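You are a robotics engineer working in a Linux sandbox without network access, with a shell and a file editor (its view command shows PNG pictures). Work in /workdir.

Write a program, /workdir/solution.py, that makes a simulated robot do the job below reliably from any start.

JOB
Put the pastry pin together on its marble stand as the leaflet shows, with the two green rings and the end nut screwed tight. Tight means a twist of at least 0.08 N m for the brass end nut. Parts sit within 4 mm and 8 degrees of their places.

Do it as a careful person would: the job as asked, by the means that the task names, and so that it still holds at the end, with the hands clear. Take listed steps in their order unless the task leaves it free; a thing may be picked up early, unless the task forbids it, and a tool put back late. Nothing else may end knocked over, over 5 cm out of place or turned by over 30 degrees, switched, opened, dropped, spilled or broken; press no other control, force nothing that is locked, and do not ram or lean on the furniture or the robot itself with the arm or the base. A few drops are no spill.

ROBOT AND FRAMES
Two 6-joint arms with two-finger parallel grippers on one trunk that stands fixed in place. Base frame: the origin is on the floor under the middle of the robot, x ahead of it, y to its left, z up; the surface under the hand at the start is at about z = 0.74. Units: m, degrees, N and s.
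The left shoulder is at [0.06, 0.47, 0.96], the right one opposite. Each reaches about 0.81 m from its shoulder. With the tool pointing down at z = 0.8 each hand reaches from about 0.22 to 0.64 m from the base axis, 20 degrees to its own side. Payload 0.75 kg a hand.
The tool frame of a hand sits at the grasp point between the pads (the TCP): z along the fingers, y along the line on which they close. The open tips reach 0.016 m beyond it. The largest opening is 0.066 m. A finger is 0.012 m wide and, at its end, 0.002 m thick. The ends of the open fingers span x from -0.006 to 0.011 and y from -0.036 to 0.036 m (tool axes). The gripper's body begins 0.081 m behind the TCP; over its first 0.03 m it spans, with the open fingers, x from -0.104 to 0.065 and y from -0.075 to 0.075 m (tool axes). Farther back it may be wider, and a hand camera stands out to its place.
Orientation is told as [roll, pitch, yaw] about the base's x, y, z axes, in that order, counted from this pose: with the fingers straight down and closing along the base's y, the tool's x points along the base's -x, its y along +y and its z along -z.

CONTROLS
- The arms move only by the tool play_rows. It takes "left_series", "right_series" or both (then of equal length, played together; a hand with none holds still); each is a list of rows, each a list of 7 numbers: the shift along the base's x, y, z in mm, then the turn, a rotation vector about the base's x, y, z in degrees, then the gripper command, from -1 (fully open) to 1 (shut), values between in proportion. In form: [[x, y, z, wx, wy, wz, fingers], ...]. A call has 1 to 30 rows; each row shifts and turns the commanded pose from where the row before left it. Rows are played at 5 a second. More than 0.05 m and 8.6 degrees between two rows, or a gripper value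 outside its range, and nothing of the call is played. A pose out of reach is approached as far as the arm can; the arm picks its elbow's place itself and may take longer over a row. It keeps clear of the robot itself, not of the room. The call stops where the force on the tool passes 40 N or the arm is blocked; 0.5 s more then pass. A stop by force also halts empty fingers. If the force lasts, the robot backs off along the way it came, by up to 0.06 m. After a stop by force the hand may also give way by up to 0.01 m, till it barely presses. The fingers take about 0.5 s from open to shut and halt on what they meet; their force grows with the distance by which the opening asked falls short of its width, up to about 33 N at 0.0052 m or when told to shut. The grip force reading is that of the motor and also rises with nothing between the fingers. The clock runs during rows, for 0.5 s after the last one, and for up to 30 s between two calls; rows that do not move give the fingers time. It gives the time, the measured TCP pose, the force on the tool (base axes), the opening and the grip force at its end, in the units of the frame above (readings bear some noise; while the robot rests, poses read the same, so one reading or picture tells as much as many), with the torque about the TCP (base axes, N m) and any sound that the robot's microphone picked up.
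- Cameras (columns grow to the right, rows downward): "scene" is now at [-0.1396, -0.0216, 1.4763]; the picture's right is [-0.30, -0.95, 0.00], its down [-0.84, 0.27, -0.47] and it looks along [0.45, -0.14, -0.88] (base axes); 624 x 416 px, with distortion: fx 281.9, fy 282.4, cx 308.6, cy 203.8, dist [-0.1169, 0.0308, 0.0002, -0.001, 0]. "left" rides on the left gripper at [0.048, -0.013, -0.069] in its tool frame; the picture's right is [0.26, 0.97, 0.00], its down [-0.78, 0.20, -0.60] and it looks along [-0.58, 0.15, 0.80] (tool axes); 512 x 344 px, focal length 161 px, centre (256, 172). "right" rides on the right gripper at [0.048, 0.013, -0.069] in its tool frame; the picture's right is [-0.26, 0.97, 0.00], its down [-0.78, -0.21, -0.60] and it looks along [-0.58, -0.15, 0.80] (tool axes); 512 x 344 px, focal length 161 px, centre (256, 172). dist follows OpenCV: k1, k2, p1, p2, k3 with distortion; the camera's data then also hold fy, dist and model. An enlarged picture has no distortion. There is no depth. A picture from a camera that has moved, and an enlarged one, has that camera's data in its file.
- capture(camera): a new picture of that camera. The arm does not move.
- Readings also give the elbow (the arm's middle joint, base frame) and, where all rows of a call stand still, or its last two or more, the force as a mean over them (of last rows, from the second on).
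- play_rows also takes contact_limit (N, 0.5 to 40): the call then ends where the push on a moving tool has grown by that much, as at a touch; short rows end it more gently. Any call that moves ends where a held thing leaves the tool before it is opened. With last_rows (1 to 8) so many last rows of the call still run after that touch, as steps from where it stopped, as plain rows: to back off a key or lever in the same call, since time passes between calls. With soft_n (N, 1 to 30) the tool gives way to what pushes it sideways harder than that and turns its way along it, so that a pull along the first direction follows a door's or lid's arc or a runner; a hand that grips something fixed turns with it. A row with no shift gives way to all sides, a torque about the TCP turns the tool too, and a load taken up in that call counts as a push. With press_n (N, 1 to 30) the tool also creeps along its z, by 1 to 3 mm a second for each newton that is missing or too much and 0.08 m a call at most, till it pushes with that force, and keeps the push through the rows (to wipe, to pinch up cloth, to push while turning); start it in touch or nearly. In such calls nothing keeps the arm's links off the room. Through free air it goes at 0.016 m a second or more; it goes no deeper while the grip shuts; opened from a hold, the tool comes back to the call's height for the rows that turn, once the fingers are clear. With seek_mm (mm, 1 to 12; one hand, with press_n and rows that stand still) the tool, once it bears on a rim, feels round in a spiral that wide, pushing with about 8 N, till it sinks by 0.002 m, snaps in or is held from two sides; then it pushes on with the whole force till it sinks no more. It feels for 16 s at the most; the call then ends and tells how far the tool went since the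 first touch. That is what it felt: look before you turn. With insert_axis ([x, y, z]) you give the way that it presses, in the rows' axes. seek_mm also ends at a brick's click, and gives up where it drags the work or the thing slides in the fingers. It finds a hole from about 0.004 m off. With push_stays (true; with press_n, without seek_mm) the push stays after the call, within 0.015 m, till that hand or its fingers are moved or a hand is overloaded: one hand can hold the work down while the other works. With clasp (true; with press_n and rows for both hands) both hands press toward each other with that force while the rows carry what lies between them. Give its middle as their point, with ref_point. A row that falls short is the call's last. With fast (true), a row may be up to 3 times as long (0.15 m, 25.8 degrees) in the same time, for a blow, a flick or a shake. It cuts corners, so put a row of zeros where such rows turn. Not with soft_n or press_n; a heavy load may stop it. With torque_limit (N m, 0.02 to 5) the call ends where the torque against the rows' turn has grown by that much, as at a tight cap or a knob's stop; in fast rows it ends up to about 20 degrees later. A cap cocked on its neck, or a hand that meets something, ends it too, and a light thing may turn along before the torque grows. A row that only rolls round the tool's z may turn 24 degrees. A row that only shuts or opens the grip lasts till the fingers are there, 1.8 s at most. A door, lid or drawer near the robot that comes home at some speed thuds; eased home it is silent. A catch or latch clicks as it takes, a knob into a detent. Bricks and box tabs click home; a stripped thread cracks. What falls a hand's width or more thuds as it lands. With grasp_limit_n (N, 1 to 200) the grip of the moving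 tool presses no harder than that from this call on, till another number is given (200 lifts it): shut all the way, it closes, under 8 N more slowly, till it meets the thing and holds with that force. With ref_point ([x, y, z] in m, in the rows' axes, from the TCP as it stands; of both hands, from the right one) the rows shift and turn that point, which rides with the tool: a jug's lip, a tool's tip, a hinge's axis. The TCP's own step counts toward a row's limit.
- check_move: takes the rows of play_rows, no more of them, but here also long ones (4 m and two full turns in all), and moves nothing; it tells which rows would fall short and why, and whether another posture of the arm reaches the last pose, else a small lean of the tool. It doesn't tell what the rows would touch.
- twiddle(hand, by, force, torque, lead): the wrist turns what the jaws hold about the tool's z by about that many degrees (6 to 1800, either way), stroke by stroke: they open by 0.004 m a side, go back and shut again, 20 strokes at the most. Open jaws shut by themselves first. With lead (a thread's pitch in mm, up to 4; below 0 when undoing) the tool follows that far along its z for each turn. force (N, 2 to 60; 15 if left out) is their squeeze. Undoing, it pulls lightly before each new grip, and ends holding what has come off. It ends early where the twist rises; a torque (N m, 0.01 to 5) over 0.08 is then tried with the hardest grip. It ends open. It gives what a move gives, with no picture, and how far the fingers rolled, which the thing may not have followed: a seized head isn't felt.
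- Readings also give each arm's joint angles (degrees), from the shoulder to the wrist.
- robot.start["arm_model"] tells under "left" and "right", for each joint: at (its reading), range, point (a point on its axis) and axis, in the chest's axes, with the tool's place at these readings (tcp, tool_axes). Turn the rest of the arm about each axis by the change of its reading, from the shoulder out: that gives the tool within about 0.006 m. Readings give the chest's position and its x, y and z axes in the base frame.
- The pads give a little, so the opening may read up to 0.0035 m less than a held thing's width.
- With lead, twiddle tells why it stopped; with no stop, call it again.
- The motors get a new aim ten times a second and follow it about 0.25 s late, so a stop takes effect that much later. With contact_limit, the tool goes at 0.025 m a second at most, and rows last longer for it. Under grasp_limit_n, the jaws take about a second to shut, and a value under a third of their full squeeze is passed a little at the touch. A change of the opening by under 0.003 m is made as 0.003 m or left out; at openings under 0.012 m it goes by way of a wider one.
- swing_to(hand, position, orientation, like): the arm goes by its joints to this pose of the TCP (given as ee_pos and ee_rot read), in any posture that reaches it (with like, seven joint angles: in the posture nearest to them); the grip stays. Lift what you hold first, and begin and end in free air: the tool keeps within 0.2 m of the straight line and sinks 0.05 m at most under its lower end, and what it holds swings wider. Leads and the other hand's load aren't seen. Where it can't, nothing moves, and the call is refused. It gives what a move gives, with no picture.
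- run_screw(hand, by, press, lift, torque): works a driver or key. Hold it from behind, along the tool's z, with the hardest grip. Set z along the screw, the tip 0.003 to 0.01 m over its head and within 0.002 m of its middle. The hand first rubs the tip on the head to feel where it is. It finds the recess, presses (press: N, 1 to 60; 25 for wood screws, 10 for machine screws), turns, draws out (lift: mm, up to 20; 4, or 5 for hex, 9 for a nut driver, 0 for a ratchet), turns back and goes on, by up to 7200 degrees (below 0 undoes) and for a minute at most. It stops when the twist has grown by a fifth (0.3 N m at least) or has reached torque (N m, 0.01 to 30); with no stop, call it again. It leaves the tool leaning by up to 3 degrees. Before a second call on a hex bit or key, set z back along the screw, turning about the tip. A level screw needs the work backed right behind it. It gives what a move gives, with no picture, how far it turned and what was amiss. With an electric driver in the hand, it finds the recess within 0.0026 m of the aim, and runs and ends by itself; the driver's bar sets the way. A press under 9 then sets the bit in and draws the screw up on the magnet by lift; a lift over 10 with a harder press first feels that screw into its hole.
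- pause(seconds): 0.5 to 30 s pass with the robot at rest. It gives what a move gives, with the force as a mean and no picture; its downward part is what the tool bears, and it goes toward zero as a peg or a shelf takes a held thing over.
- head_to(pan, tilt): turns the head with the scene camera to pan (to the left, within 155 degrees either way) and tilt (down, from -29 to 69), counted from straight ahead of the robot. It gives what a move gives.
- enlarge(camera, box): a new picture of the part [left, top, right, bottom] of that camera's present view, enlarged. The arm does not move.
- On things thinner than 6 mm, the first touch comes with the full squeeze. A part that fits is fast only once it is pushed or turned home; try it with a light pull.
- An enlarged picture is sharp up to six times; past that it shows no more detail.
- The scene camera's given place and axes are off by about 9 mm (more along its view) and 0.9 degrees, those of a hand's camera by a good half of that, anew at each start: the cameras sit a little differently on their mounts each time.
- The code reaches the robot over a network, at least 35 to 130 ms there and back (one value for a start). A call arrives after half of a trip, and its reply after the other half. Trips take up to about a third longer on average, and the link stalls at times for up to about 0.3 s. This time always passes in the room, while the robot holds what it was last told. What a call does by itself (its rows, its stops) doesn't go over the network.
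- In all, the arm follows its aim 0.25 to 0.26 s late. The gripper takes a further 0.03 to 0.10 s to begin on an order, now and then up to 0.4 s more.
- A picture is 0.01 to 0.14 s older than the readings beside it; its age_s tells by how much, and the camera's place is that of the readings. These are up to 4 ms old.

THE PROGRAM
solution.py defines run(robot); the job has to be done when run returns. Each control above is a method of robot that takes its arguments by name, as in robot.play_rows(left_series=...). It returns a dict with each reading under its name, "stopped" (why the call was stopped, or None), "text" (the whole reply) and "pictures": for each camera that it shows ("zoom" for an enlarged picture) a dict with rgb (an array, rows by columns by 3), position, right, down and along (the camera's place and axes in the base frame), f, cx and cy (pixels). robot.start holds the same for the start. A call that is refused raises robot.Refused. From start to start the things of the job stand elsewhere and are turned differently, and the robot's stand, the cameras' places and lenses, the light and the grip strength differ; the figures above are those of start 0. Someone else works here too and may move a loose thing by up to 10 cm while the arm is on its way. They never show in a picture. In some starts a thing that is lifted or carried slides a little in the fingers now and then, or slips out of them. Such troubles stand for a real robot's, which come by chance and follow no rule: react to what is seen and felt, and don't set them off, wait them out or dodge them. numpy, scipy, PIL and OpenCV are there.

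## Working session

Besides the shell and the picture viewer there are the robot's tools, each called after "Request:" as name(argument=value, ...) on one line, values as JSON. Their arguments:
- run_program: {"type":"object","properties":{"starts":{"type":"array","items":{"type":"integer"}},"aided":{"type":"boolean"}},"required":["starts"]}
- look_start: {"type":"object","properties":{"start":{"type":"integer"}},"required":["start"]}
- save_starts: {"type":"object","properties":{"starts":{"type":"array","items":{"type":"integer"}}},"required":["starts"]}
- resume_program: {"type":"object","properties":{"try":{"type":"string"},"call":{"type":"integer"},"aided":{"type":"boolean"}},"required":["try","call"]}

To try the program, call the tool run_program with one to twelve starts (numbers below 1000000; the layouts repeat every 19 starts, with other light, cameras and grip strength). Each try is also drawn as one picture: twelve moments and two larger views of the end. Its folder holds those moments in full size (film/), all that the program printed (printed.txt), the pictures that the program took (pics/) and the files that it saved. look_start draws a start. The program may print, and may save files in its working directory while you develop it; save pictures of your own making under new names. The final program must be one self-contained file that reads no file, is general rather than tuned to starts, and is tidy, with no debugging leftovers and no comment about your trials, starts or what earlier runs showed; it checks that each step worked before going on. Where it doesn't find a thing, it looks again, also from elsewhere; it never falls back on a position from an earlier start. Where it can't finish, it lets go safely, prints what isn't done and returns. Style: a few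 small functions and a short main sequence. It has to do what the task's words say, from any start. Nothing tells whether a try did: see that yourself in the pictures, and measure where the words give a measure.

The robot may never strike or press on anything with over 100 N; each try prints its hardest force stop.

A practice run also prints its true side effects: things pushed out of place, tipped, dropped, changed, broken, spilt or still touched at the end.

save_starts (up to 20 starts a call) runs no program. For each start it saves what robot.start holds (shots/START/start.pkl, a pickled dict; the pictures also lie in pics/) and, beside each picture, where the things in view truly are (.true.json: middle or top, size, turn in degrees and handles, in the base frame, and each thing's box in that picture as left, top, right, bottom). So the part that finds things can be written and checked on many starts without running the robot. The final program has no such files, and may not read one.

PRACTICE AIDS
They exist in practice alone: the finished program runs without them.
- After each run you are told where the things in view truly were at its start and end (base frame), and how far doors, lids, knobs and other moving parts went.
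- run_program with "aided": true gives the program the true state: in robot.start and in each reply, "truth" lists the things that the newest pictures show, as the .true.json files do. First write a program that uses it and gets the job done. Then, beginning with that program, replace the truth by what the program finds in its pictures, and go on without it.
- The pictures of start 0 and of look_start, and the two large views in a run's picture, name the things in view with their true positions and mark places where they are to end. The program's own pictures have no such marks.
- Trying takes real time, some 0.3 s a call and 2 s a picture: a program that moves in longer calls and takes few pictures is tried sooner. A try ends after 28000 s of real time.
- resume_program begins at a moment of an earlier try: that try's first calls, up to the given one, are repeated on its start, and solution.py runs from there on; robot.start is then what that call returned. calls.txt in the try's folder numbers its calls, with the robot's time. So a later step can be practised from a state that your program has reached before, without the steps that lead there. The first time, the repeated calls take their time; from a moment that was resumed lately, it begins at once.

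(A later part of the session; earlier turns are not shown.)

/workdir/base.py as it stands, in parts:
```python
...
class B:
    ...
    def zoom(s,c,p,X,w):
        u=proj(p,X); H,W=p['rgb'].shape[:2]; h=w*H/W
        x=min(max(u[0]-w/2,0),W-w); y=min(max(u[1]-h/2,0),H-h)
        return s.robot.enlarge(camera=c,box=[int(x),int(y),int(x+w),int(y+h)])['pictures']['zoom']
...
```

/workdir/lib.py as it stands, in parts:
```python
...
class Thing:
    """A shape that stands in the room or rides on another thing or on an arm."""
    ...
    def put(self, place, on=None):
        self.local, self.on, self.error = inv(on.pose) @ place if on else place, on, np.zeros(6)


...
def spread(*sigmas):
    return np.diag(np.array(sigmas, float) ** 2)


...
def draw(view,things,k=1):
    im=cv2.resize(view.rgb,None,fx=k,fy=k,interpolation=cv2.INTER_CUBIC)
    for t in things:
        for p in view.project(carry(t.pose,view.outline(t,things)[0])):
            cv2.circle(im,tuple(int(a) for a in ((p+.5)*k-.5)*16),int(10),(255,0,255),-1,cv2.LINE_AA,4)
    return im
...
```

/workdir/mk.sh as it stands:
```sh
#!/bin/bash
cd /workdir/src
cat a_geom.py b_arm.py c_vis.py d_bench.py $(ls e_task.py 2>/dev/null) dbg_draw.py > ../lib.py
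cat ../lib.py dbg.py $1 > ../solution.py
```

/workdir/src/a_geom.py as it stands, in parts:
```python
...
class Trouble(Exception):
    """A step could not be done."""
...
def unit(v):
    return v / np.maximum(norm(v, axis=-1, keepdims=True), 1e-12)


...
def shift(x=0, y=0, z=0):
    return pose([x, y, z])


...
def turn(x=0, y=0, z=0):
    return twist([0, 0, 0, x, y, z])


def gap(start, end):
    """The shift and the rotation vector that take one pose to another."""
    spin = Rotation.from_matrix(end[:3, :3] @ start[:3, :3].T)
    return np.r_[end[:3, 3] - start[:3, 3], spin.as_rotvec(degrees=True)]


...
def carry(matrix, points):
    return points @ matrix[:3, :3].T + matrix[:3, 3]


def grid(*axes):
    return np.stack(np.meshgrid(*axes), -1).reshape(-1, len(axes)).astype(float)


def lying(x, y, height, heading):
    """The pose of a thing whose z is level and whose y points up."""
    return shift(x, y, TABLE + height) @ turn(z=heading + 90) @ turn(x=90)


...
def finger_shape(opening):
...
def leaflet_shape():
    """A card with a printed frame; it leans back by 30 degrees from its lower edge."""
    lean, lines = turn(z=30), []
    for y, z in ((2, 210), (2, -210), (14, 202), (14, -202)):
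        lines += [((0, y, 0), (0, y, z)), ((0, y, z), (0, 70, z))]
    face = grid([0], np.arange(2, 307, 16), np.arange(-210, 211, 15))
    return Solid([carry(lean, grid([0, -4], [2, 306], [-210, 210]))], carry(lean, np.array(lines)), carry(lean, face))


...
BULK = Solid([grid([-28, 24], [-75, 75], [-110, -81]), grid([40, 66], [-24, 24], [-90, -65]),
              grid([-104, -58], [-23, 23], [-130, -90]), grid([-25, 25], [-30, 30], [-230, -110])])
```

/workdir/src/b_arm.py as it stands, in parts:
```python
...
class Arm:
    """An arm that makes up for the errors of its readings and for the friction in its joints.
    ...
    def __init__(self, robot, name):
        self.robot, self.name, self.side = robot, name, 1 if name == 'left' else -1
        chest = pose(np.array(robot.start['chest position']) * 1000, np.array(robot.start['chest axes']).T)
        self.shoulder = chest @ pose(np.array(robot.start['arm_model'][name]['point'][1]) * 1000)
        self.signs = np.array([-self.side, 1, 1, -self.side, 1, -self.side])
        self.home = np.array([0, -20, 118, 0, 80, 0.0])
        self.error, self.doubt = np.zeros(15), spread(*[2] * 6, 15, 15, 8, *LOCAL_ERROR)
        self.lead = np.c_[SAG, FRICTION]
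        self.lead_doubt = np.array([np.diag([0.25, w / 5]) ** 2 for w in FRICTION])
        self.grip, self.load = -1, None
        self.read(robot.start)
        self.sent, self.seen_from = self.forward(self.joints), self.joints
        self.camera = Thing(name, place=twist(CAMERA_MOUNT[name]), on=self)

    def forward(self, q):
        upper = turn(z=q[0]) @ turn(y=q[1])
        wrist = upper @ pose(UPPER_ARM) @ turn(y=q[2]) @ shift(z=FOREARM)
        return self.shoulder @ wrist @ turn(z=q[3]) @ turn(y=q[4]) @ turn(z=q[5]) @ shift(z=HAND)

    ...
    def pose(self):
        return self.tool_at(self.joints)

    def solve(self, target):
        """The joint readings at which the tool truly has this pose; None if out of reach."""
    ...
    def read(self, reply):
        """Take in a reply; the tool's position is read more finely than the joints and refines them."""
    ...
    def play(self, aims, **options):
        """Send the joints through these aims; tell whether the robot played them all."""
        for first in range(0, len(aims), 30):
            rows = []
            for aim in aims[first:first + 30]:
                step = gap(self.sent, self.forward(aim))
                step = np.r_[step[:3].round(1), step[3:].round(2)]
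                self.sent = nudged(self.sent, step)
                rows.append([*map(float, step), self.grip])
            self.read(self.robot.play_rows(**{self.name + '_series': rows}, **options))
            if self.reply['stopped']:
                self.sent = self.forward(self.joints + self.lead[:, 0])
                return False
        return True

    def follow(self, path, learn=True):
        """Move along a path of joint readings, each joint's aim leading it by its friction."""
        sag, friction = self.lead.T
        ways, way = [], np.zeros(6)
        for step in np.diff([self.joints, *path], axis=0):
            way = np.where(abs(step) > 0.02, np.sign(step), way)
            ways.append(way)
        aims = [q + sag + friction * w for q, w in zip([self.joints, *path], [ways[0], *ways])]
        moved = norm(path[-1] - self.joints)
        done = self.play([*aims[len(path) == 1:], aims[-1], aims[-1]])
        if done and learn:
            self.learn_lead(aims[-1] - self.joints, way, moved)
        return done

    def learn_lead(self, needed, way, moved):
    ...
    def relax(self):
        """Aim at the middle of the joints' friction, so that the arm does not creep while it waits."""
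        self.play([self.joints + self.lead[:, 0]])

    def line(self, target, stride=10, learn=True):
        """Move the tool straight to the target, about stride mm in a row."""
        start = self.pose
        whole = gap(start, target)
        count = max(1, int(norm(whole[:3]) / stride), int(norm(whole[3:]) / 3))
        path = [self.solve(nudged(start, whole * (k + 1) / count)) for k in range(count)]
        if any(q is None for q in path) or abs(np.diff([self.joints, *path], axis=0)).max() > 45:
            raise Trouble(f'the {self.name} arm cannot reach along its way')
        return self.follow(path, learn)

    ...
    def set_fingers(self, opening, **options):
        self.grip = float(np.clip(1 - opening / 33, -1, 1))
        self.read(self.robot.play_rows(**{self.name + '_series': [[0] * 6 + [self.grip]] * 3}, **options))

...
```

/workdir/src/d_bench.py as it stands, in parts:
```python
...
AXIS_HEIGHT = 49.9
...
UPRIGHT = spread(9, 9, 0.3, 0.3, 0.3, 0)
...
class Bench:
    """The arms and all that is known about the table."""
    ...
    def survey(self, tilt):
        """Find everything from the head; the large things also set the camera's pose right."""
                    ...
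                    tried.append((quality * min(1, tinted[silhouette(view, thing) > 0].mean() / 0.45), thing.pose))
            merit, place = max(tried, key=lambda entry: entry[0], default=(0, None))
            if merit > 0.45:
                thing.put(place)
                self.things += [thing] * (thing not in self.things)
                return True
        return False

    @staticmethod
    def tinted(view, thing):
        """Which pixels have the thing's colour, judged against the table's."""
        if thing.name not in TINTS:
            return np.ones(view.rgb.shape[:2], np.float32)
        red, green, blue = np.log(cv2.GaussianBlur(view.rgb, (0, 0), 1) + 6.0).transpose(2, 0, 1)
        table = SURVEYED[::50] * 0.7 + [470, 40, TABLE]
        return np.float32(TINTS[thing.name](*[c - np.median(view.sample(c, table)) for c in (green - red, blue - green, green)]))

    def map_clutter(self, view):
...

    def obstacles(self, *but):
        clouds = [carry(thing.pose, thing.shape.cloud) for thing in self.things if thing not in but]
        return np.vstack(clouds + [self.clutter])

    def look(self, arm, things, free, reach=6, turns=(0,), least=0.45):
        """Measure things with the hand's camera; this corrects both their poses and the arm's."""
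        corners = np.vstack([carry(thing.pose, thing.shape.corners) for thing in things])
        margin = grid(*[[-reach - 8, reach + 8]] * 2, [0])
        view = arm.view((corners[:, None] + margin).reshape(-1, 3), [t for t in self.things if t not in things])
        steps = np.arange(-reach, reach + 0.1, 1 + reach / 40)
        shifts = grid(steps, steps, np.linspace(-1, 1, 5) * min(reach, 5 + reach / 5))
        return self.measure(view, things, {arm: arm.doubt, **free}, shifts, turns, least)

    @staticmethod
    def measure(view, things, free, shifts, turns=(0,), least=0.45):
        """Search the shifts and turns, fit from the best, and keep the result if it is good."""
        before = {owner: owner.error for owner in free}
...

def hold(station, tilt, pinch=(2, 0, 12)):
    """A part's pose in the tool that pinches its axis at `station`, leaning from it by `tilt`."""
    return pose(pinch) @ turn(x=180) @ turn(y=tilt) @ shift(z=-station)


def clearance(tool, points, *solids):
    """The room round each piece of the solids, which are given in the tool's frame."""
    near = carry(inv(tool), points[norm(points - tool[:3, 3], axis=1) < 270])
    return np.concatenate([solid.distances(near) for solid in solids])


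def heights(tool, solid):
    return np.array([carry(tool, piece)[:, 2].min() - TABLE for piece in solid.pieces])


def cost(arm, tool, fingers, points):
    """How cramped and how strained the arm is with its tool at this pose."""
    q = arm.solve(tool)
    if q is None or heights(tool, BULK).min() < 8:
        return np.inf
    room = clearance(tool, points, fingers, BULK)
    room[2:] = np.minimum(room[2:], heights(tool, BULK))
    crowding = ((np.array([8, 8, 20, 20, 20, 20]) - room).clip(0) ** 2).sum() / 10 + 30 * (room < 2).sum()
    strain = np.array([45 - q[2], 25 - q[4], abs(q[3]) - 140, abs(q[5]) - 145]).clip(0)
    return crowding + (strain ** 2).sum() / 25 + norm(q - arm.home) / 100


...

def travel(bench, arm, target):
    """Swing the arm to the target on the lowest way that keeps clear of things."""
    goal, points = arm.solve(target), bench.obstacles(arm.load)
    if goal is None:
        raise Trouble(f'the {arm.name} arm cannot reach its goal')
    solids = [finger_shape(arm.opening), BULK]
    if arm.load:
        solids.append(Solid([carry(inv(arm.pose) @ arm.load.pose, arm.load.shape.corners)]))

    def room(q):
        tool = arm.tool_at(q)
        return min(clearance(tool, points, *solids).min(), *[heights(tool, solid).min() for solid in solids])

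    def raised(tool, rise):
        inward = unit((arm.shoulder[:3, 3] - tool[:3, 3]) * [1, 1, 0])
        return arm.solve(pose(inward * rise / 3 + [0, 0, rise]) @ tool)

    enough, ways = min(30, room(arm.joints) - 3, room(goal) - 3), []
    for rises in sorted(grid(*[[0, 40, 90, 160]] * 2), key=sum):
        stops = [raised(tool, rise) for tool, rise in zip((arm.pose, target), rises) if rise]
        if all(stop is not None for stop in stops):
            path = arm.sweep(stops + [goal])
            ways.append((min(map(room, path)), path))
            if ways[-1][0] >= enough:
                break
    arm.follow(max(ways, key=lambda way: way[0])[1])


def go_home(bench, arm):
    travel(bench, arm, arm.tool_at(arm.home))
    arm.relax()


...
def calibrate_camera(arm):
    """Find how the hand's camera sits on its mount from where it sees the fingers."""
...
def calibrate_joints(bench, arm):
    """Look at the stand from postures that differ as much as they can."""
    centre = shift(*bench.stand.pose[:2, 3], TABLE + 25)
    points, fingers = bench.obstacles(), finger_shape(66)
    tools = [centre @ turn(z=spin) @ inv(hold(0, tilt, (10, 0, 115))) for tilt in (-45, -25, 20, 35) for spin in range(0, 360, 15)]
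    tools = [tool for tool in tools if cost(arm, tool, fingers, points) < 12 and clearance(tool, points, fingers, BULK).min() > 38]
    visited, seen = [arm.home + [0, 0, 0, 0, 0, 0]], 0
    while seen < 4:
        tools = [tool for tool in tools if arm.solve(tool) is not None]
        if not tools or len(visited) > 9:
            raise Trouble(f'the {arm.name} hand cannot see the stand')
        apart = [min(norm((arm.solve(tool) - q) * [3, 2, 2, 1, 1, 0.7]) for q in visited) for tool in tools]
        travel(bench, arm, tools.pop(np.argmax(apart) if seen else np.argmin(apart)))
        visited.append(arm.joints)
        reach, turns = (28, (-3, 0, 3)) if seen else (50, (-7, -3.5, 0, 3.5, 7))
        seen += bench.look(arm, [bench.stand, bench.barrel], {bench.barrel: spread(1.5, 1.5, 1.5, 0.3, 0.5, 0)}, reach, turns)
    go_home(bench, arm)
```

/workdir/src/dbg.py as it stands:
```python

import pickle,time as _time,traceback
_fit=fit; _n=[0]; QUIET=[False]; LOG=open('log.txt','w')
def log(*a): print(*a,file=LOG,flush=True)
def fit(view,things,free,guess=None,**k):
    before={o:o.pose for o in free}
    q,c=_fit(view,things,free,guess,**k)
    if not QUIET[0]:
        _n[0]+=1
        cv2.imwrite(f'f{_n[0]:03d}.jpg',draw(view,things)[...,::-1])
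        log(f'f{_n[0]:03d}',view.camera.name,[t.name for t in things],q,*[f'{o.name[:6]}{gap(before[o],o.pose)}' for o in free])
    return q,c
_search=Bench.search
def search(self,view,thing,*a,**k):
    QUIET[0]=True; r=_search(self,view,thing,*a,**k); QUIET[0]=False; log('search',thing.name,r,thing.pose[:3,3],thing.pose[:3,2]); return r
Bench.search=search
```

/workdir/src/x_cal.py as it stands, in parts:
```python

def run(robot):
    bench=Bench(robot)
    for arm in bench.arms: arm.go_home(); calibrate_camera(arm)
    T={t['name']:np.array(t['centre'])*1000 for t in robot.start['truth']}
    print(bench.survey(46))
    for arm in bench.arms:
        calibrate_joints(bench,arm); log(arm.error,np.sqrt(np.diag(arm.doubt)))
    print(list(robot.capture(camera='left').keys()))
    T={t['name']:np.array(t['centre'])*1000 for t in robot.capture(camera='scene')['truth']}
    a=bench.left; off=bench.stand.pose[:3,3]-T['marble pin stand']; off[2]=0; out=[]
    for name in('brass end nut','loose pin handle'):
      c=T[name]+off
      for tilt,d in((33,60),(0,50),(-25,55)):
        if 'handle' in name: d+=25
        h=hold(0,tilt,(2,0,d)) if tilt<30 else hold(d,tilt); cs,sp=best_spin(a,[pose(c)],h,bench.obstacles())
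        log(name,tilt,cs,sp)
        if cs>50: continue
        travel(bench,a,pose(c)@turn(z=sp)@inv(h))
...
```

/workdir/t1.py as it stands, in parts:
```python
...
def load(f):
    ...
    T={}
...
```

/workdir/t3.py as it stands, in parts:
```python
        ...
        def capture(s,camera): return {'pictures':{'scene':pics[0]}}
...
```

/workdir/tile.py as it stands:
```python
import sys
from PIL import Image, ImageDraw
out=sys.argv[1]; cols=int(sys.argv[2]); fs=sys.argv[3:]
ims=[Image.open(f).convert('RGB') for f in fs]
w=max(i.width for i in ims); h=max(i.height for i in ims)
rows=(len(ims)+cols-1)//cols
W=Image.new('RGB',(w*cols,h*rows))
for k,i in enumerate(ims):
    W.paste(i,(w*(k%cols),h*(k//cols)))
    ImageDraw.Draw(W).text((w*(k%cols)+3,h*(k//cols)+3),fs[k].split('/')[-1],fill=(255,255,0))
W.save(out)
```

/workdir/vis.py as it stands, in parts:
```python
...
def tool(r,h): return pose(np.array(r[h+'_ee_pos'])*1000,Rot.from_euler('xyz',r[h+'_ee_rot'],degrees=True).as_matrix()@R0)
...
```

View /workdir/v/b.png

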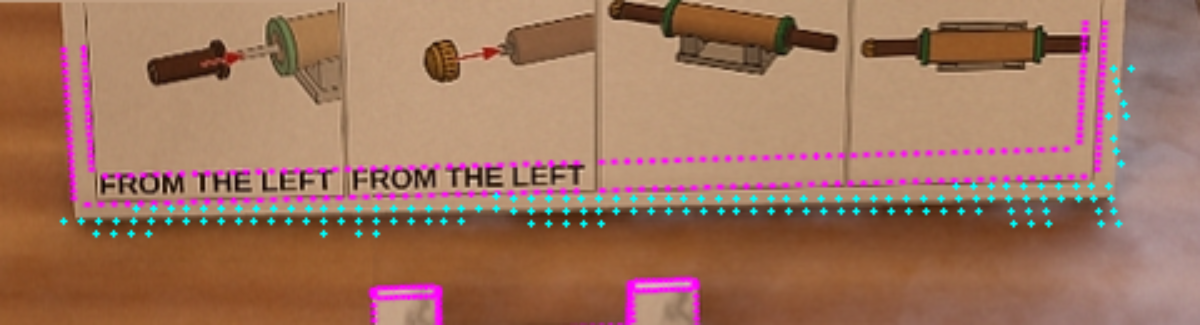

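```bash
cd /workdir && sed -i 's/(14, 202), (14, -202)/(9.5, 202), (9.5, -202)/' src/a_geom.py && ./mk.sh x_cal.py; python3 t3.py; python3 - <<'E'
import json,glob,numpy as np
for n in range(19):
    T={}
    for f in glob.glob(f'/workdir/shots/{n}/pics/*.true.json'):
        for t in json.load(open(f))['things']:
            T.setdefault(t['name'],{})[tuple(t['centre'])]=t
    def g(k): return ' '.join('(%d,%d)'%(c[0]*1000,c[1]*1000) for c in T.get(k,{}))
    st=list(T['marble pin stand'].values())[0]
    print(n,'stand',g('marble pin stand'),st['yaw'],'bar',g('pin barrel'),'rings',g('green gauge ring'),'hdl',g('loose pin handle'),'nut',g('brass end nut'),'leaf',g('pastry pin leaflet'))
E
```

```text
start12 True 15 [-8.21 10.89] 1.6 1.6 1.2 0.8 0.2 94.0 781.1 766.1 -0.001 2578
start13 True 14 [17.99 -9.46] 1.2 1.0 1.5 1.3 0.4 93.6 780.9 765.9 0.001 2966
start17 True 14 [0.09 1.69] 0.7 0.9 0.4 0.4 1.1 94.6 780.9 765.9 0.001 3492
start2/ True 14 [12.51 13.73] 1.4 2.3 1.7 0.3 1.8 94.9 780.9 766.0 -0.0 3566
start3/ True 15 [ 7.13 -4.27] 0.8 3.0 2.3 4.4 2.1 95.2 780.8 765.9 0.001 3412
start6/ True 15 [-16.89   6.16] 0.8 0.9 1.5 0.8 0.3 95.6 781.0 765.9 -0.0 3566
start8/ True 14 [ 6.89 -9.6 ] 0.7 1.9 2.8 2.4 0.5 95.8 781.0 766.0 0.001 2976
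0 stand (475,-59) -92.0 bar (396,20) rings (412,-172) (318,-255) hdl (383,217) nut (322,279) leaf (654,35)
1 stand (528,-70) -90.0 bar (431,-32) rings (463,-206) (376,-294) hdl (380,157) nut (441,168) leaf (692,-101)
2 stand (457,-104) -94.0 bar (375,-84) rings (460,-235) (309,-351) hdl (385,137) nut (467,3) leaf (623,-112)
3 stand (518,-20) -82.0 bar (412,-50) rings (495,-184) (413,-327) hdl (411,181) nut (394,128) leaf (720,-55)
4 stand (528,-120) -90.0 bar (445,-40) rings (519,-259) (423,-333) hdl (361,119) nut (384,191) leaf (684,-68)
5 stand (468,91) -95.0 bar (372,109) rings (485,-54) (326,-170) hdl (312,263) nut (487,245) leaf (649,46)
6 stand (525,-62) -88.0 bar (418,-14) rings (531,-194) (390,-302) hdl (529,69) nut (446,137) leaf (710,-70)
7 stand (449,-35) -90.0 bar (365,5) rings (427,-160) (332,-270) hdl (482,133) nut (395,187) leaf (671,26)
8 stand (458,-37) -75.0 bar (363,6) rings (448,96) (377,-261) hdl (369,222) nut (295,281) leaf (648,-34)
9 stand (516,-8) -85.0 bar (417,9) rings (499,-125) (393,-278) hdl (364,246) nut (551,133) leaf (699,-6)
10 stand (478,80) -90.0 bar (379,140) rings (519,-72) (360,-176) hdl (396,306) nut (502,253) leaf (673,90)
11 stand (473,-15) -91.0 bar (388,11) rings (492,-164) (307,-310) hdl (400,180) nut (486,127) leaf 
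12 stand (468,-23) -88.0 bar (371,82) rings (471,-153) (371,-230) hdl (410,237) nut (453,107) leaf (670,-45)
13 stand (568,-5) 99.0 bar (466,35) rings (542,110) (486,-217) hdl (452,235) nut (362,230) leaf (747,-33)
14 stand (466,27) -84.0 bar (362,78) rings (409,-93) (350,-197) hdl (305,294) nut (427,156) leaf (665,51)
15 stand (511,69) -88.0 bar (426,111) rings (460,-101) (351,-168) hdl (456,267) nut (370,279) leaf (702,24)
16 stand (510,4) -92.0 bar (422,-28) rings (526,-207) (359,-321) hdl (449,202) nut (389,168) leaf (679,-75)
17 stand (519,92) -95.0 bar (416,21) rings (523,-95) (438,-270) hdl (381,221) nut (460,223) leaf (696,-11)
18 stand (478,-20) -90.0 bar (386,55) rings (404,-159) (382,-263) hdl (386,252) nut (298,225) leaf (653,-51)
```

```bash
cd /workdir && python3 - <<'E'
s=open('src/b_arm.py').read()
s=s.replace('''        """Send the joints through these aims; tell whether the robot played them all."""''','''        """Send the joints through these aims."""''')
s=s.replace('''                self.sent = self.forward(self.joints + self.lead[:, 0])
                return False
        return True
''','''                self.sent = self.forward(self.joints + self.lead[:, 0])
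                raise Trouble(f'the {self.name} arm was stopped: {self.reply["stopped"]}')
''')
s=s.replace('''        done = self.play([*aims[len(path) == 1:], aims[-1], aims[-1]])
        if done and learn:
            self.learn_lead(aims[-1] - self.joints, way, moved)
        return done
''','''        self.play([*aims[len(path) == 1:], aims[-1], aims[-1]])
        if learn:
            self.learn_lead(aims[-1] - self.joints, way, moved)
''')
s=s.replace("        return self.follow(path, learn)","        self.follow(path, learn)")
s=s.replace('''        self.grip = float(np.clip(1 - opening / 33, -1, 1))''','''        self.command = float(np.clip(1 - opening / 33, -1, 1))''').replace("[self.grip]","[self.command]").replace("step), self.grip]","step), self.command]")
s=s.replace("self.grip, self.load = -1, None","self.command, self.load, self.grip = -1, None, None")
open('src/b_arm.py','w').write(s)

s=open('src/d_bench.py').read()
a=s.index('    def obstacles'); b=s.index('    @staticmethod\n    def measure')
s=s[:a]+'''    def obstacles(self, *but):
        """Points on the known things, and on the clutter."""
        return np.vstack([carry(t.pose, t.shape.cloud) for t in self.things if t not in but]), self.clutter

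    def look(self, arm, things, free, reach=5, focus=None, turns=(0,)):
        """Measure things with the hand's camera; this corrects both their poses and the arm's."""
        if focus is None:
            focus = np.vstack([carry(thing.pose, thing.shape.corners) for thing in things])
        view = arm.view((focus[:, None] + grid(*[[-reach - 8, reach + 8]] * 2, [0])).reshape(-1, 3), self.things)
        if arm.load and not self.measure(view, [arm.load], {arm.load: arm.grip.slack}, grid(*[np.arange(-4, 5)] * 3)):
            raise Trouble(f'the {arm.load.name} is not seen in the hand')
        steps = np.arange(-reach, reach + 0.1, 1 + reach / 40)
        shifts = grid(steps, steps, np.linspace(-1, 1, 5) * min(reach, 5 + reach / 5))
        return not things or self.measure(view, things, {arm: arm.doubt, **free}, shifts, turns)

'''+s[b:]
a=s.index('def cost('); b=s.index('def travel')
s=s[:a]+'''def cost(arm, tool, fingers, obstacles):
    """How cramped and how strained the arm is with its tool at this pose."""
    q = arm.solve(tool)
    if q is None or heights(tool, BULK).min() < 8:
        return np.inf
    known, clutter = [clearance(tool, points, fingers, BULK) for points in obstacles]
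    known[2:] = np.minimum(known[2:], heights(tool, BULK))
    crowding = [((ROOM - room).clip(0) ** 2).sum() / 10 + 30 * (room < 1).sum() for room in (known, clutter)]
    strain = np.array([45 - q[2], 25 - q[4], abs(q[3]) - 140, abs(q[5]) - 145]).clip(0)
    return crowding[0] + crowding[1] / 4 + (strain ** 2).sum() / 25 + norm(q - arm.home) / 100


def best_spin(arm, places, held, obstacles, opening=66, step=10):
    """The cheapest turn about the part's axis for taking it through the places, and its cost."""
    fingers, costs = finger_shape(opening), []
    for spin in range(0, 360, step):
        tools = [place @ turn(z=spin) @ inv(held) for place in places]
        reached = all(arm.solve(tool) is not None and arm.solve(lifted(tool, 50)) is not None for tool in tools)
        costs.append((max(cost(arm, tool, fingers, obstacles) for tool in tools) if reached else np.inf, spin))
    return min(costs)


def lifted(tool, rise):
    """The tool's pose moved upward, square to the line on which the fingers close."""
    return pose(unit([0, 0, 1] - tool[2, 1] * tool[:3, 1]) * rise) @ tool


'''+s[b:]
s=s.replace("def hold(station","ROOM = np.array([8, 8, 20, 20, 20, 20])\n\n\ndef hold(station")
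s=s.replace("goal, points = arm.solve(target), bench.obstacles(arm.load)","goal, points = arm.solve(target), np.vstack(bench.obstacles(arm.load))")
s=s.replace('''    points, fingers = bench.obstacles(), finger_shape(66)
''','''    obstacles, fingers = bench.obstacles(), finger_shape(66)
''').replace("cost(arm, tool, fingers, points) < 12 and clearance(tool, points, fingers, BULK).min() > 38]","cost(arm, tool, fingers, obstacles) < 12 and clearance(tool, np.vstack(obstacles), fingers, BULK).min() > 38]")
s=s.replace("0.3, 0.5, 0)}, reach, turns)","0.3, 0.5, 0)}, reach, turns=turns)").replace("[arm.home + [0, 0, 0, 0, 0, 0]]","[arm.home]")
open('src/d_bench.py','w').write(s)
E
cat > src/e_task.py <<'E'


# ---------------------------------------------------------------- handling

class Grip:
    """A way to hold a part that is `width` wide at `station`."""

    def __init__(self, station, tilt, depth, width, opening, force=200):
        self.pose, self.width, self.opening, self.force = hold(station, tilt, (3, 0, depth)), width, opening, force
        lever = np.eye(6)
        lever[0, 4], lever[1, 3] = np.radians([-station, station])
        self.slack = lever @ spread(2, 0.7, 2, 1, 3, 0) @ lever.T


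RING_GRIP = Grip(1.6, 30, 12, 56, 66)
HANDLE_GRIP = Grip(56, 50, 8, 25, 50)
NUT_GRIP = Grip(6.3, 35, 12, 26, 48)
ROD_GRIP = Grip(-98, 72, 8, 8, 34)
AXLE_GRIP = Grip(48, 72, 6, 25, 46)
BARREL_GRIPS = [Grip(0, tilt, 5, 48, 66) for tilt in (72, 90, 108, -72, -90, -108)]
RESTING = spread(6, 0.5, 6, 0.3, 2, 0)
SLIDING = spread(0.4, 0.4, 4, 0.25, 0.25, 0)
NUDGED = spread(1, 0, 1, 0, 0.5, 0)


class Course:
    """The tool's poses that keep a grip lined up with a thing while its measured pose changes."""

    def __init__(self, bench, arm, goal, grip, outs=(0,), but=()):
        self.arm, self.goal, self.grip = arm, goal, grip
        places = [goal.pose @ shift(z=out) for out in outs]
        self.cost, self.spin = best_spin(arm, places, grip.pose, bench.obstacles(arm.load, goal, *but), grip.opening)

    def at(self, out=0, rise=0):
        if self.cost == np.inf:
            raise Trouble(f'the {self.arm.name} hand cannot reach the {self.goal.name}')
        held = inv(self.arm.pose) @ self.arm.load.pose if self.arm.load else self.grip.pose
        return lifted(self.goal.pose @ shift(z=out) @ turn(z=self.spin) @ inv(held), rise)


def reach_for(bench, course, see):
    """Bring the open fingers round a thing from above, looking at it on the way."""
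    arm = course.arm
    arm.set_fingers(course.grip.opening)
    travel(bench, arm, course.at(rise=50))
    see(20)
    arm.settle(course.at(rise=22), within=3)
    see(5)
    arm.settle(course.at(), within=1.3, stride=6)


def shut(arm, grip, name):
    arm.set_fingers(0, grasp_limit_n=grip.force)
    if not -5 < arm.opening - grip.width < 2.5:
        raise Trouble(f'the {arm.name} hand has not got the {name}')


def load(arm, thing, grip):
    thing.put(arm.pose @ grip.pose, arm)
    arm.load, arm.grip = thing, grip


def release(arm, on=None):
    arm.relax()
    arm.load.put(arm.load.pose, on)
    arm.load = None
    arm.set_fingers(arm.grip.opening)


def pick(bench, course):
    """Take a thing from where it rests."""
    arm, thing = course.arm, course.goal

    def see(reach):
        if not bench.look(arm, [thing], {thing: UPRIGHT if thing.pose[2, 2] > 0.7 else RESTING}, reach):
            raise Trouble(f'the {thing.name} is not where it was')

    reach_for(bench, course, see)
    shut(arm, course.grip, thing.name)
    load(arm, thing, course.grip)
    arm.line(pose([0, 0, 40]) @ arm.pose, stride=8)


def see_pin(bench, arm, reach, focus=None):
    """Measure the stand and all that lies on it."""
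    parts = [thing for thing in bench.things if thing.on in (bench.stand, bench.barrel)]
    free = {bench.stand: NUDGED, **{part: SLIDING for part in parts}}
    if not bench.look(arm, [bench.stand, *parts], free, reach, focus):
        raise Trouble(f'the {arm.name} hand does not see the stand')


def offset(thing, seat):
    """The thing's place as seen from its seat."""
    return carry(inv(seat.pose), thing.pose[:3, 3])


def seat_on(bench, side, distance):
    """A place on the barrel's axis, with its z pointing outward on that side."""
    return Thing('seat', place=turn(y=90 - 90 * side) @ shift(z=distance), on=bench.barrel)


def line_up(bench, course, out, within):
    """Bring the held part in line with its seat, `out` mm short of it."""
    arm = course.arm
    travel(bench, arm, course.at(out + 8, rise=45))
    for rise, reach, tolerance in ((18, 12, 3), (0, 5, 2), (0, 3, within)):
        see_pin(bench, arm, reach, carry(course.goal.pose, grid([-40, 40], [-40, 40], [-20, 20])))
        arm.settle(course.at(out + rise / 4, rise), tolerance, stride=6)


# ---------------------------------------------------------------- the steps

def lay_barrel(bench):
    barrel, seat = bench.barrel, Thing('seat', place=shift(y=AXIS_HEIGHT), on=bench.stand)
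    ways = [[Course(bench, arm, goal, grip, but=[barrel]) for goal in (barrel, seat)] for arm in bench.arms for grip in BARREL_GRIPS]
    fetch, course = min(ways, key=lambda way: way[0].cost + way[1].cost)
    arm = course.arm
    pick(bench, fetch)
    travel(bench, arm, course.at(rise=45))
    for rise, reach in ((12, 12), (3, 4)):
        see_pin(bench, arm, reach)
        arm.settle(course.at(rise=rise), within=1.3, stride=6)
    arm.line(course.at(rise=-1), learn=False)
    release(arm, bench.stand)
    barrel.put(seat.pose, bench.stand)
    arm.line(lifted(arm.pose, 60))
    see_pin(bench, arm, 5)
    if norm(offset(barrel, seat)) > 6:
        raise Trouble('the barrel does not lie in the middle of the stand')
    go_home(bench, arm)


def mount_ring(bench, arm):
    ring, seat = arm.load, seat_on(bench, arm.side, 84.5)
    course = Course(bench, arm, seat, RING_GRIP, (0, 20), but=[bench.barrel])
    line_up(bench, course, 14, 1)
    arm.line(course.at(-1), stride=3, learn=False)
    see_pin(bench, arm, 4)
    log('ring offset', offset(ring, seat))
    release(arm, bench.barrel)
    arm.line(course.at(15), stride=6)
    arm.line(course.at(25, rise=45))
    see_pin(bench, arm, 4)
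    log('ring offset', offset(ring, seat))
E
cat > src/dbg.py <<'E'

import pickle,time as _time,traceback,sys,io
_fit=fit; _n=[0]; QUIET=[False]; LOG=open('log.txt','w'); CALLS=[0]
def log(*a): print(f'[{CALLS[0]}]',*a,file=LOG,flush=True)
def fit(view,things,free,guess=None,**k):
    before={o:o.pose for o in free}; on={o:o.on.pose for o in free if getattr(o,'on',None)}
    q,c=_fit(view,things,free,guess,**k)
    if not QUIET[0]:
        if getattr(view,'number',None) is None: _n[0]+=1; view.number=_n[0]; view.drawn=[]
        view.drawn+=things
        cv2.imwrite(f'f{view.number:03d}.jpg',draw(view,view.drawn)[...,::-1])
        log(f'f{view.number:03d}',view.camera.name,q,*[f'{o.name[-6:]}{np.round(gap(inv(on[o])@before[o],inv(o.on.pose)@o.pose) if o in on else gap(before[o],o.pose),1)}' for o in free])
    return q,c
_search=Bench.search
def search(self,view,thing,*a,**k):
    QUIET[0]=True; r=_search(self,view,thing,*a,**k); QUIET[0]=False; log('search',thing.name,r,thing.pose[:3,3],thing.pose[:3,2]); return r
Bench.search=search
_settle=Arm.settle
def settle(self,*a,**k):
    c=CALLS[0]; r=_settle(self,*a,**k); log('settle',self.name,round(r,1),'in',CALLS[0]-c); return r
Arm.settle=settle
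_setf=Arm.set_fingers
def set_fingers(self,o,**k):
    _setf(self,o,**k); log('fingers',self.name,o,'->',round(self.opening,1),self.reply[self.name+'_grasp_force'])
Arm.set_fingers=set_fingers
class Proxy:
    def __init__(s,r): s._r=r; s.start=r.start; s.Refused=r.Refused
    def __getattr__(s,n):
        def f(**k):
            r=getattr(s._r,n)(**k); CALLS[0]+=1
            if r.get('stopped'): log('STOPPED',r['stopped'])
            if 'heard' in r['text'] or 'sound' in r['text']: log('SOUND',[l for l in r['text'].split('\n') if 'heard' in l or 'sound' in l])
            return r
        return f
def truth(bench,*names):
    r=bench.robot.capture(camera='scene')
    if 'truth' in r:
        st=[t for t in r['truth'] if 'stand' in t['name']]
        if not st: return log('TRUE no stand')
        y=st[0]['yaw']%180; S=lying(*np.array(st[0]['centre'][:2])*1000,AXIS_HEIGHT,y)
        log('TRUE',st[0]['centre'],y,*[f"| {t['name']} {np.round(carry(inv(S),np.array(t['centre'])*1000),1)} y{t['yaw']} t{t['tilt']}" for t in r['truth'] if any(n in t['name'] for n in names)])
class _P(pickle.Pickler):
    def persistent_id(s,o):
        if isinstance(o,Proxy): return 'robot'
        if isinstance(o,type) and o.__name__ in('Bench','Arm','Thing','Lathe','Solid','Grip','Course'): return 'c'+o.__name__
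        for k in('STAND','LEAFLET','BARREL','RING','HANDLE','AXLE','NUT'):
            if o is globals()[k]: return 'c'+k
def checkpoint(bench,name):
    with open(name+'.pkl','wb') as f:
        pickle.dump((CALLS[0],bench.robot.start),f); _P(f).dump(bench)
    log('CHECKPOINT',name,CALLS[0])
def restore(robot,path):
    robot=Proxy(robot)
    class U(pickle.Unpickler):
        def persistent_load(s,p): return robot if p=='robot' else globals()[p[1:]]
    with open('/workdir/runs/'+path+'.pkl','rb') as f:
        CALLS[0],robot.start=pickle.load(f); return U(f).load()
E
cat > src/x_a.py <<'E'

def run(robot):
    bench=Bench(Proxy(robot))
    for arm in bench.arms: arm.go_home(); calibrate_camera(arm)
    print(bench.survey(46))
    for arm in bench.arms: calibrate_joints(bench,arm)
    checkpoint(bench,'c0')
    lay_barrel(bench); truth(bench,'barrel'); checkpoint(bench,'c1')
    arm=bench.right
    pick(bench,Course(bench,arm,bench.rings[0],RING_GRIP))
    mount_ring(bench,arm); go_home(bench,arm); truth(bench,'barrel','green'); checkpoint(bench,'c2')
E
./mk.sh x_a.py; python3 -c "import lib"
```

```text
(no output)
```

Request:
run_program(starts=[0], aided=true)

```text
start 0: the program ran to its end; ended at 220 s after 102 calls; force stops 0; side effects: none; picture: runs/016_start0/film.png
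truly, at the start (base frame, m): marble pin stand middle [0.475, -0.059, 0.762], turned -92.0 degrees; pin barrel middle [0.396, 0.02, 0.781], turned 179.0 degrees; green gauge ring middle [0.412, -0.172, 0.744], turned -97.0 degrees; green gauge ring middle [0.318, -0.255, 0.744], turned 119.0 degrees; handled axle middle [0.327, -0.029, 0.766], turned 85.0 degrees; loose pin handle middle [0.383, 0.217, 0.775], turned -93.0 degrees; brass end nut middle [0.322, 0.279, 0.749], turned 49.0 degrees; notched rest middle [0.365, -0.03, 0.754], turned -91.0 degrees; orange gauge ring middle [0.475, 0.215, 0.744], turned -90.0 degrees; tamarind ball middle [0.39, 0.317, 0.755], turned -97.0 degrees; orange gauge ring middle [0.475, -0.245, 0.744], turned -90.0 degrees; coconut tart middle [0.475, 0.317, 0.751], turned -90.0 degrees; pastry pin leaflet middle [0.654, 0.035, 0.873], turned -97.0 degrees; coconut tart middle [0.39, 0.393, 0.751], turned -97.0 degrees; pink coconut square middle [0.56, 0.317, 0.754], turned -83.0 degrees; coconut drop middle [0.475, 0.393, 0.754], turned -90.0 degrees
truly, at the end (base frame, m): marble pin stand middle [0.475, -0.059, 0.762], turned -92.0 degrees; pin barrel middle [0.475, -0.05, 0.79], turned -2.0 degrees; green gauge ring middle [0.472, -0.137, 0.79], turned 179.0 degrees; green gauge ring middle [0.318, -0.255, 0.744], turned 119.0 degrees; handled axle middle [0.327, -0.029, 0.766], turned 82.0 degrees; loose pin handle middle [0.383, 0.217, 0.775], turned -93.0 degrees; brass end nut middle [0.322, 0.279, 0.749], turned 49.0 degrees; short divider middle [0.331, 0.575, 0.759], turned -90.0 degrees; short divider middle [0.302, 0.575, 0.759], turned -90.0 degrees; short divider middle [0.36, 0.575, 0.759], turned -90.0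 degrees; long divider middle [0.389, 0.575, 0.759], turned -90.0 degrees; coconut tart middle [0.39, 0.393, 0.751], turned -97.0 degrees; divider rack middle [0.36, 0.575, 0.747], turned -90.0 degrees; long divider middle [0.418, 0.575, 0.759], turned -90.0 degrees; tamarind ball middle [0.39, 0.317, 0.755], turned -97.0 degrees; coconut drop middle [0.475, 0.393, 0.754], turned -90.0 degrees
True
```

```bash
cd /workdir && sed -n '/CHECKPOINT c0/,$p' runs/016_start0/log.txt | sed 's/  */ /g'; python3 tile.py v/b.png 4 $(ls runs/016_start0/f0*.jpg | tail -n 12)
```

```text
[36] CHECKPOINT c0 36
[37] fingers right 66 -> 65.9 0.0
[40] f012 right [0.95] right[-0.1 0.1 0.1 0.1 -0. 0. ] barrel[ 0.2 -3.5 -0. -0.1 0. 0. ]
[41] settle right 2.8 in 1
[42] f013 right [0.91] right[-0. -0. -0.1 0. -0. 0. ] barrel[ 0.2 0.3 0.1 -0.1 0. 0.1]
[44] settle right 1.3 in 2
[45] fingers right 0 -> 47.0 32.2
[48] f014 right [0.9] barrel[-0.1 -0.1 -0.4 0. 0.2 0.1]
[48] f014 right [0.73] right[-0.1 0.1 -0. 0. -0.1 -0. ] stand[ 0.1 -0.1 0. 0. -0. 0.2]
[55] settle right 0.9 in 7
[56] f015 right [0.84] barrel[-0. -0. -0.1 0. -0.1 0.1]
[56] f015 right [0.91] right[-0.1 0. 0.1 0. -0.1 0. ] stand[ 0.1 -0.1 0. 0. -0. 0. ]
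[59] settle right 0.7 in 3
[62] fingers right 66 -> 65.9 0.0
[64] f016 right [0.84 0.93] right[ 0. 0.1 -0.2 0.1 0. 0. ] stand[-0. -0.3 0. -0. 0. -0. ] barrel[ 0.1 0.2 4.3 0. 0.1 -0. ]
[67] TRUE [0.475, -0.059, 0.762] 88.0 | pin barrel [0.2 0.1 6. ] y-2.0 t90
[67] CHECKPOINT c1 67
[68] fingers right 66 -> 65.9 0.1
[71] f017 right [0.87] right[ 0. 0.2 0.8 -0. 0. 0. ] n ring[ 0.1 0.8 -0.1 -0. -0. 0. ]
[72] settle right 1.0 in 1
[73] f018 right [0.87] right[ 0. -0. 0.1 0. 0. 0. ] n ring[ 0.1 -0.1 -0. -0. -0. 0. ]
[81] settle right 1.3 in 8
[82] fingers right 0 -> 54.6 32.9
[86] f019 right [0.86] n ring[-1. -0.2 -0.2 -0.1 -0.3 -0.1]
[86] f019 right [0.93 0.73] right[ 0.3 0.2 0.4 0.1 0.1 -0. ] stand[-0.2 -0.1 0. -0. -0. 0.1] barrel[ 0.1 -0. 2.4 -0. 0. 0. ]
[87] settle right 2.3 in 1
[88] f020 right [0.9] n ring[-0.3 -0.2 0.5 0. -0.2 0. ]
[88] f020 right [0.87 0.8 ] right[ 0. -0. -0.1 -0. 0. -0. ] stand[-0.1 0.1 0. 0. -0. 0. ] barrel[-0. 0.1 0.1 0. 0. -0. ]
[89] settle right 1.4 in 1
[90] f021 right [0.85] n ring[-0.1 -0. 0.2 0. 0.5 0. ]
[90] f021 right [0.8 0.8] right[ 0. -0. 0. -0. -0. -0.] stand[-0.1 0. 0. 0. -0. 0. ] barrel[ 0. -0.1 -0.1 -0.1 -0. 0. ]
[91] settle right 0.8 in 1
[93] f022 right [0.89] n ring[ 0.1 0.1 -0.1 -0.2 1. -0.1]
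[93] f022 right [0.74 0.74] right[ 0. -0. 0.1 0. -0. -0. ] stand[-0.1 -0. 0. -0. -0. 0.1] barrel[ 0. 0.1 2.3 0.1 -0. -0. ]
[93] ring offset [-0.07 0.34 1.12]
[95] fingers right 66 -> 65.5 0.0
[98] f023 right [0.81 0.81 0.85] right[ 0. -0. 0.2 0. -0. 0. ] stand[ 0.1 0. 0. -0. 0. -0.1] barrel[-0.2 -0.2 0.9 -0.1 -0. 0. ] n ring[ 0.2 -0.7 -1.2 -0. 0. 0. ]
[98] ring offset [-0.07 -0.32 2.14]
[102] TRUE [0.475, -0.059, 0.762] 88.0 | pin barrel [0.3 0.1 9. ] y-2.0 t90 | green gauge ring [ 0.3 0.1 -78.1] y179.0 t90 | green gauge ring [ 150.1 -45.9 -201.4] y119.0 t0
[102] CHECKPOINT c2 102
```

View /workdir/v/b.png

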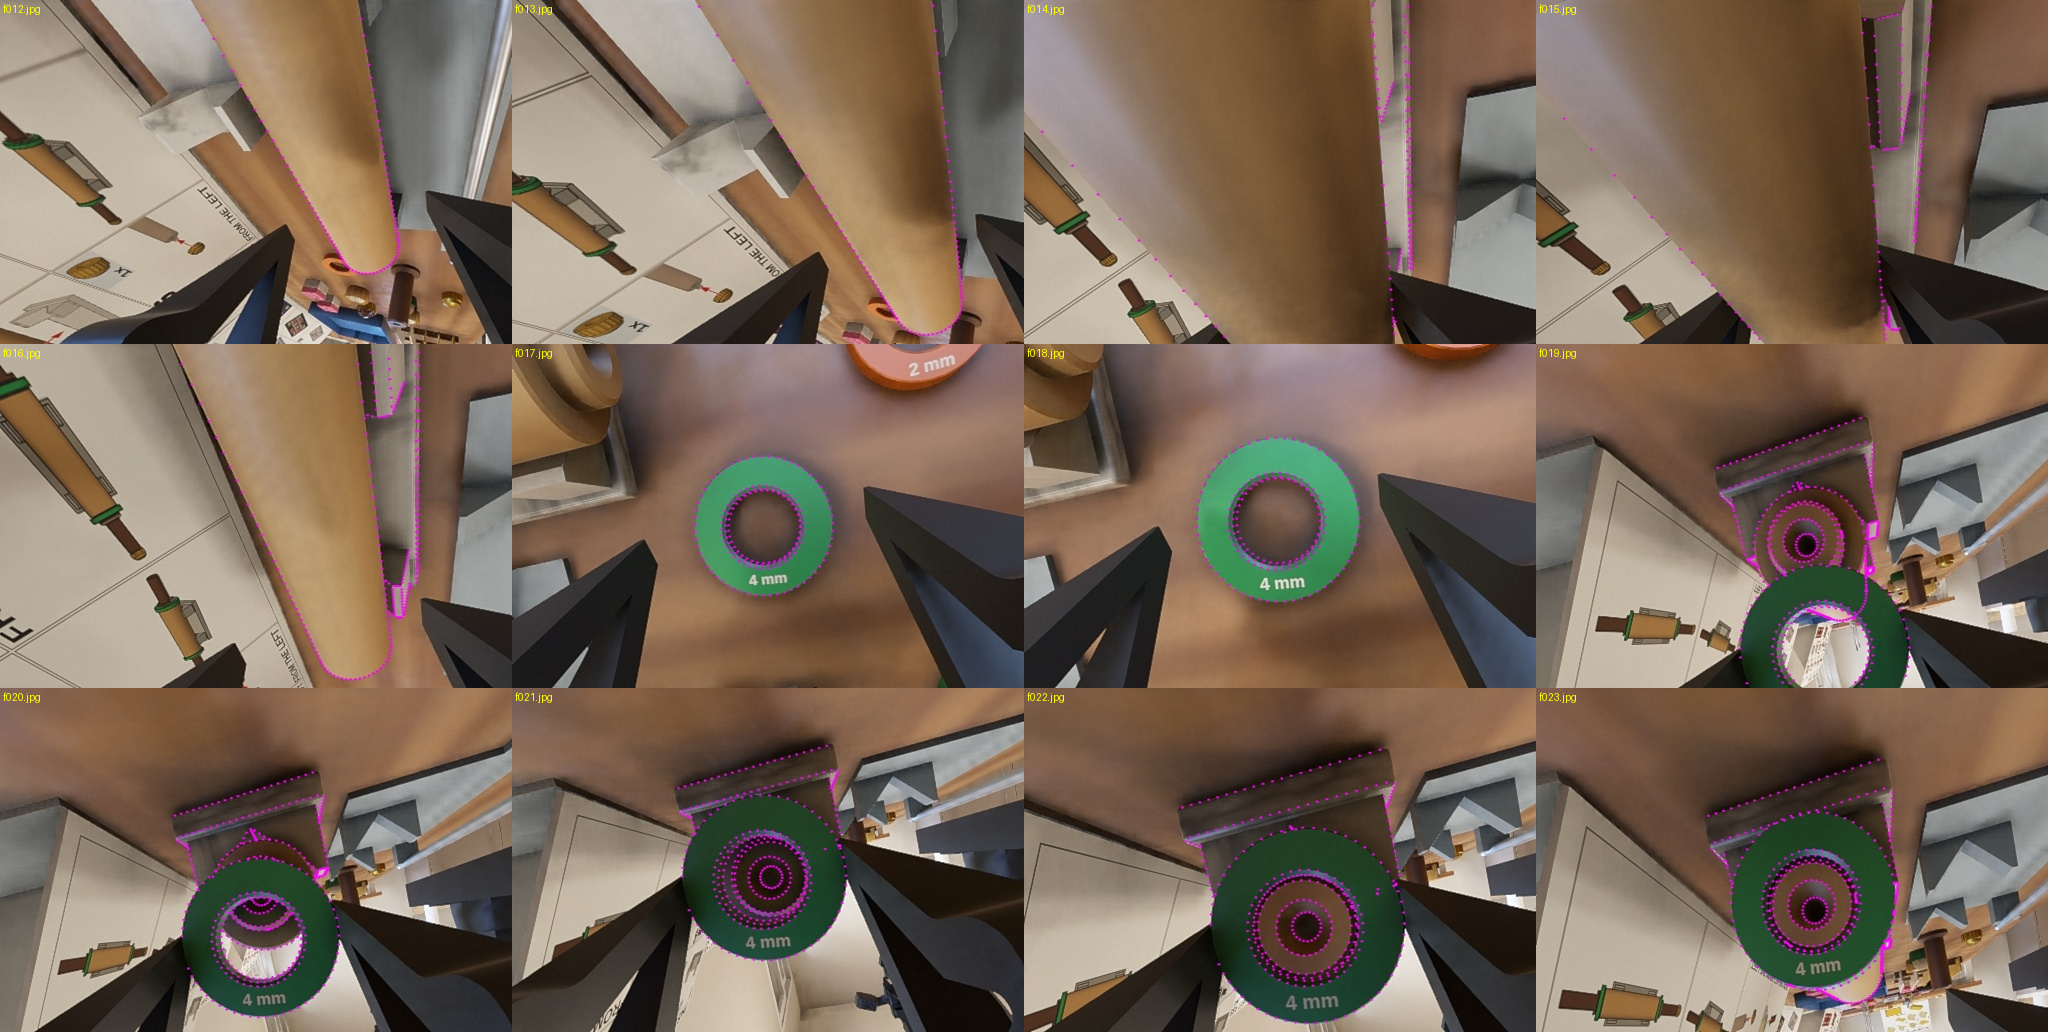

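```bash
cd /workdir && ls runs/016_start0/pics | grep png | tr '\n' ' '; python3 - <<'E'
import cv2,glob,numpy as np
fs=sorted(glob.glob('/workdir/runs/016_start0/pics/*zoom.png'))
a=cv2.imread(fs[-7])[0:170,0:200]; b=cv2.imread(fs[-5])[100:270,170:370]; c=cv2.imread(fs[-1])[110:280,180:380]
cv2.imwrite('/workdir/v/a.png',cv2.resize((np.hstack([a,b,c])/255.)**.7*255,None,fx=3,fy=3,interpolation=cv2.INTER_CUBIC).clip(0,255).astype(np.uint8))
E
```

```text
000_left.png 000_right.png 000_scene.png 003_left.png 007_right.png 009_scene.png 010_zoom.png 011_zoom.png 015_zoom.png 019_zoom.png 024_zoom.png 027_zoom.png 033_zoom.png 037_zoom.png 042_zoom.png 046_zoom.png 054_zoom.png 056_zoom.png 063_zoom.png 073_zoom.png 082_zoom.png 085_scene.png 090_zoom.png 092_zoom.png 107_zoom.png 109_zoom.png 111_zoom.png 115_zoom.png 120_zoom.png 125_scene.png 
```

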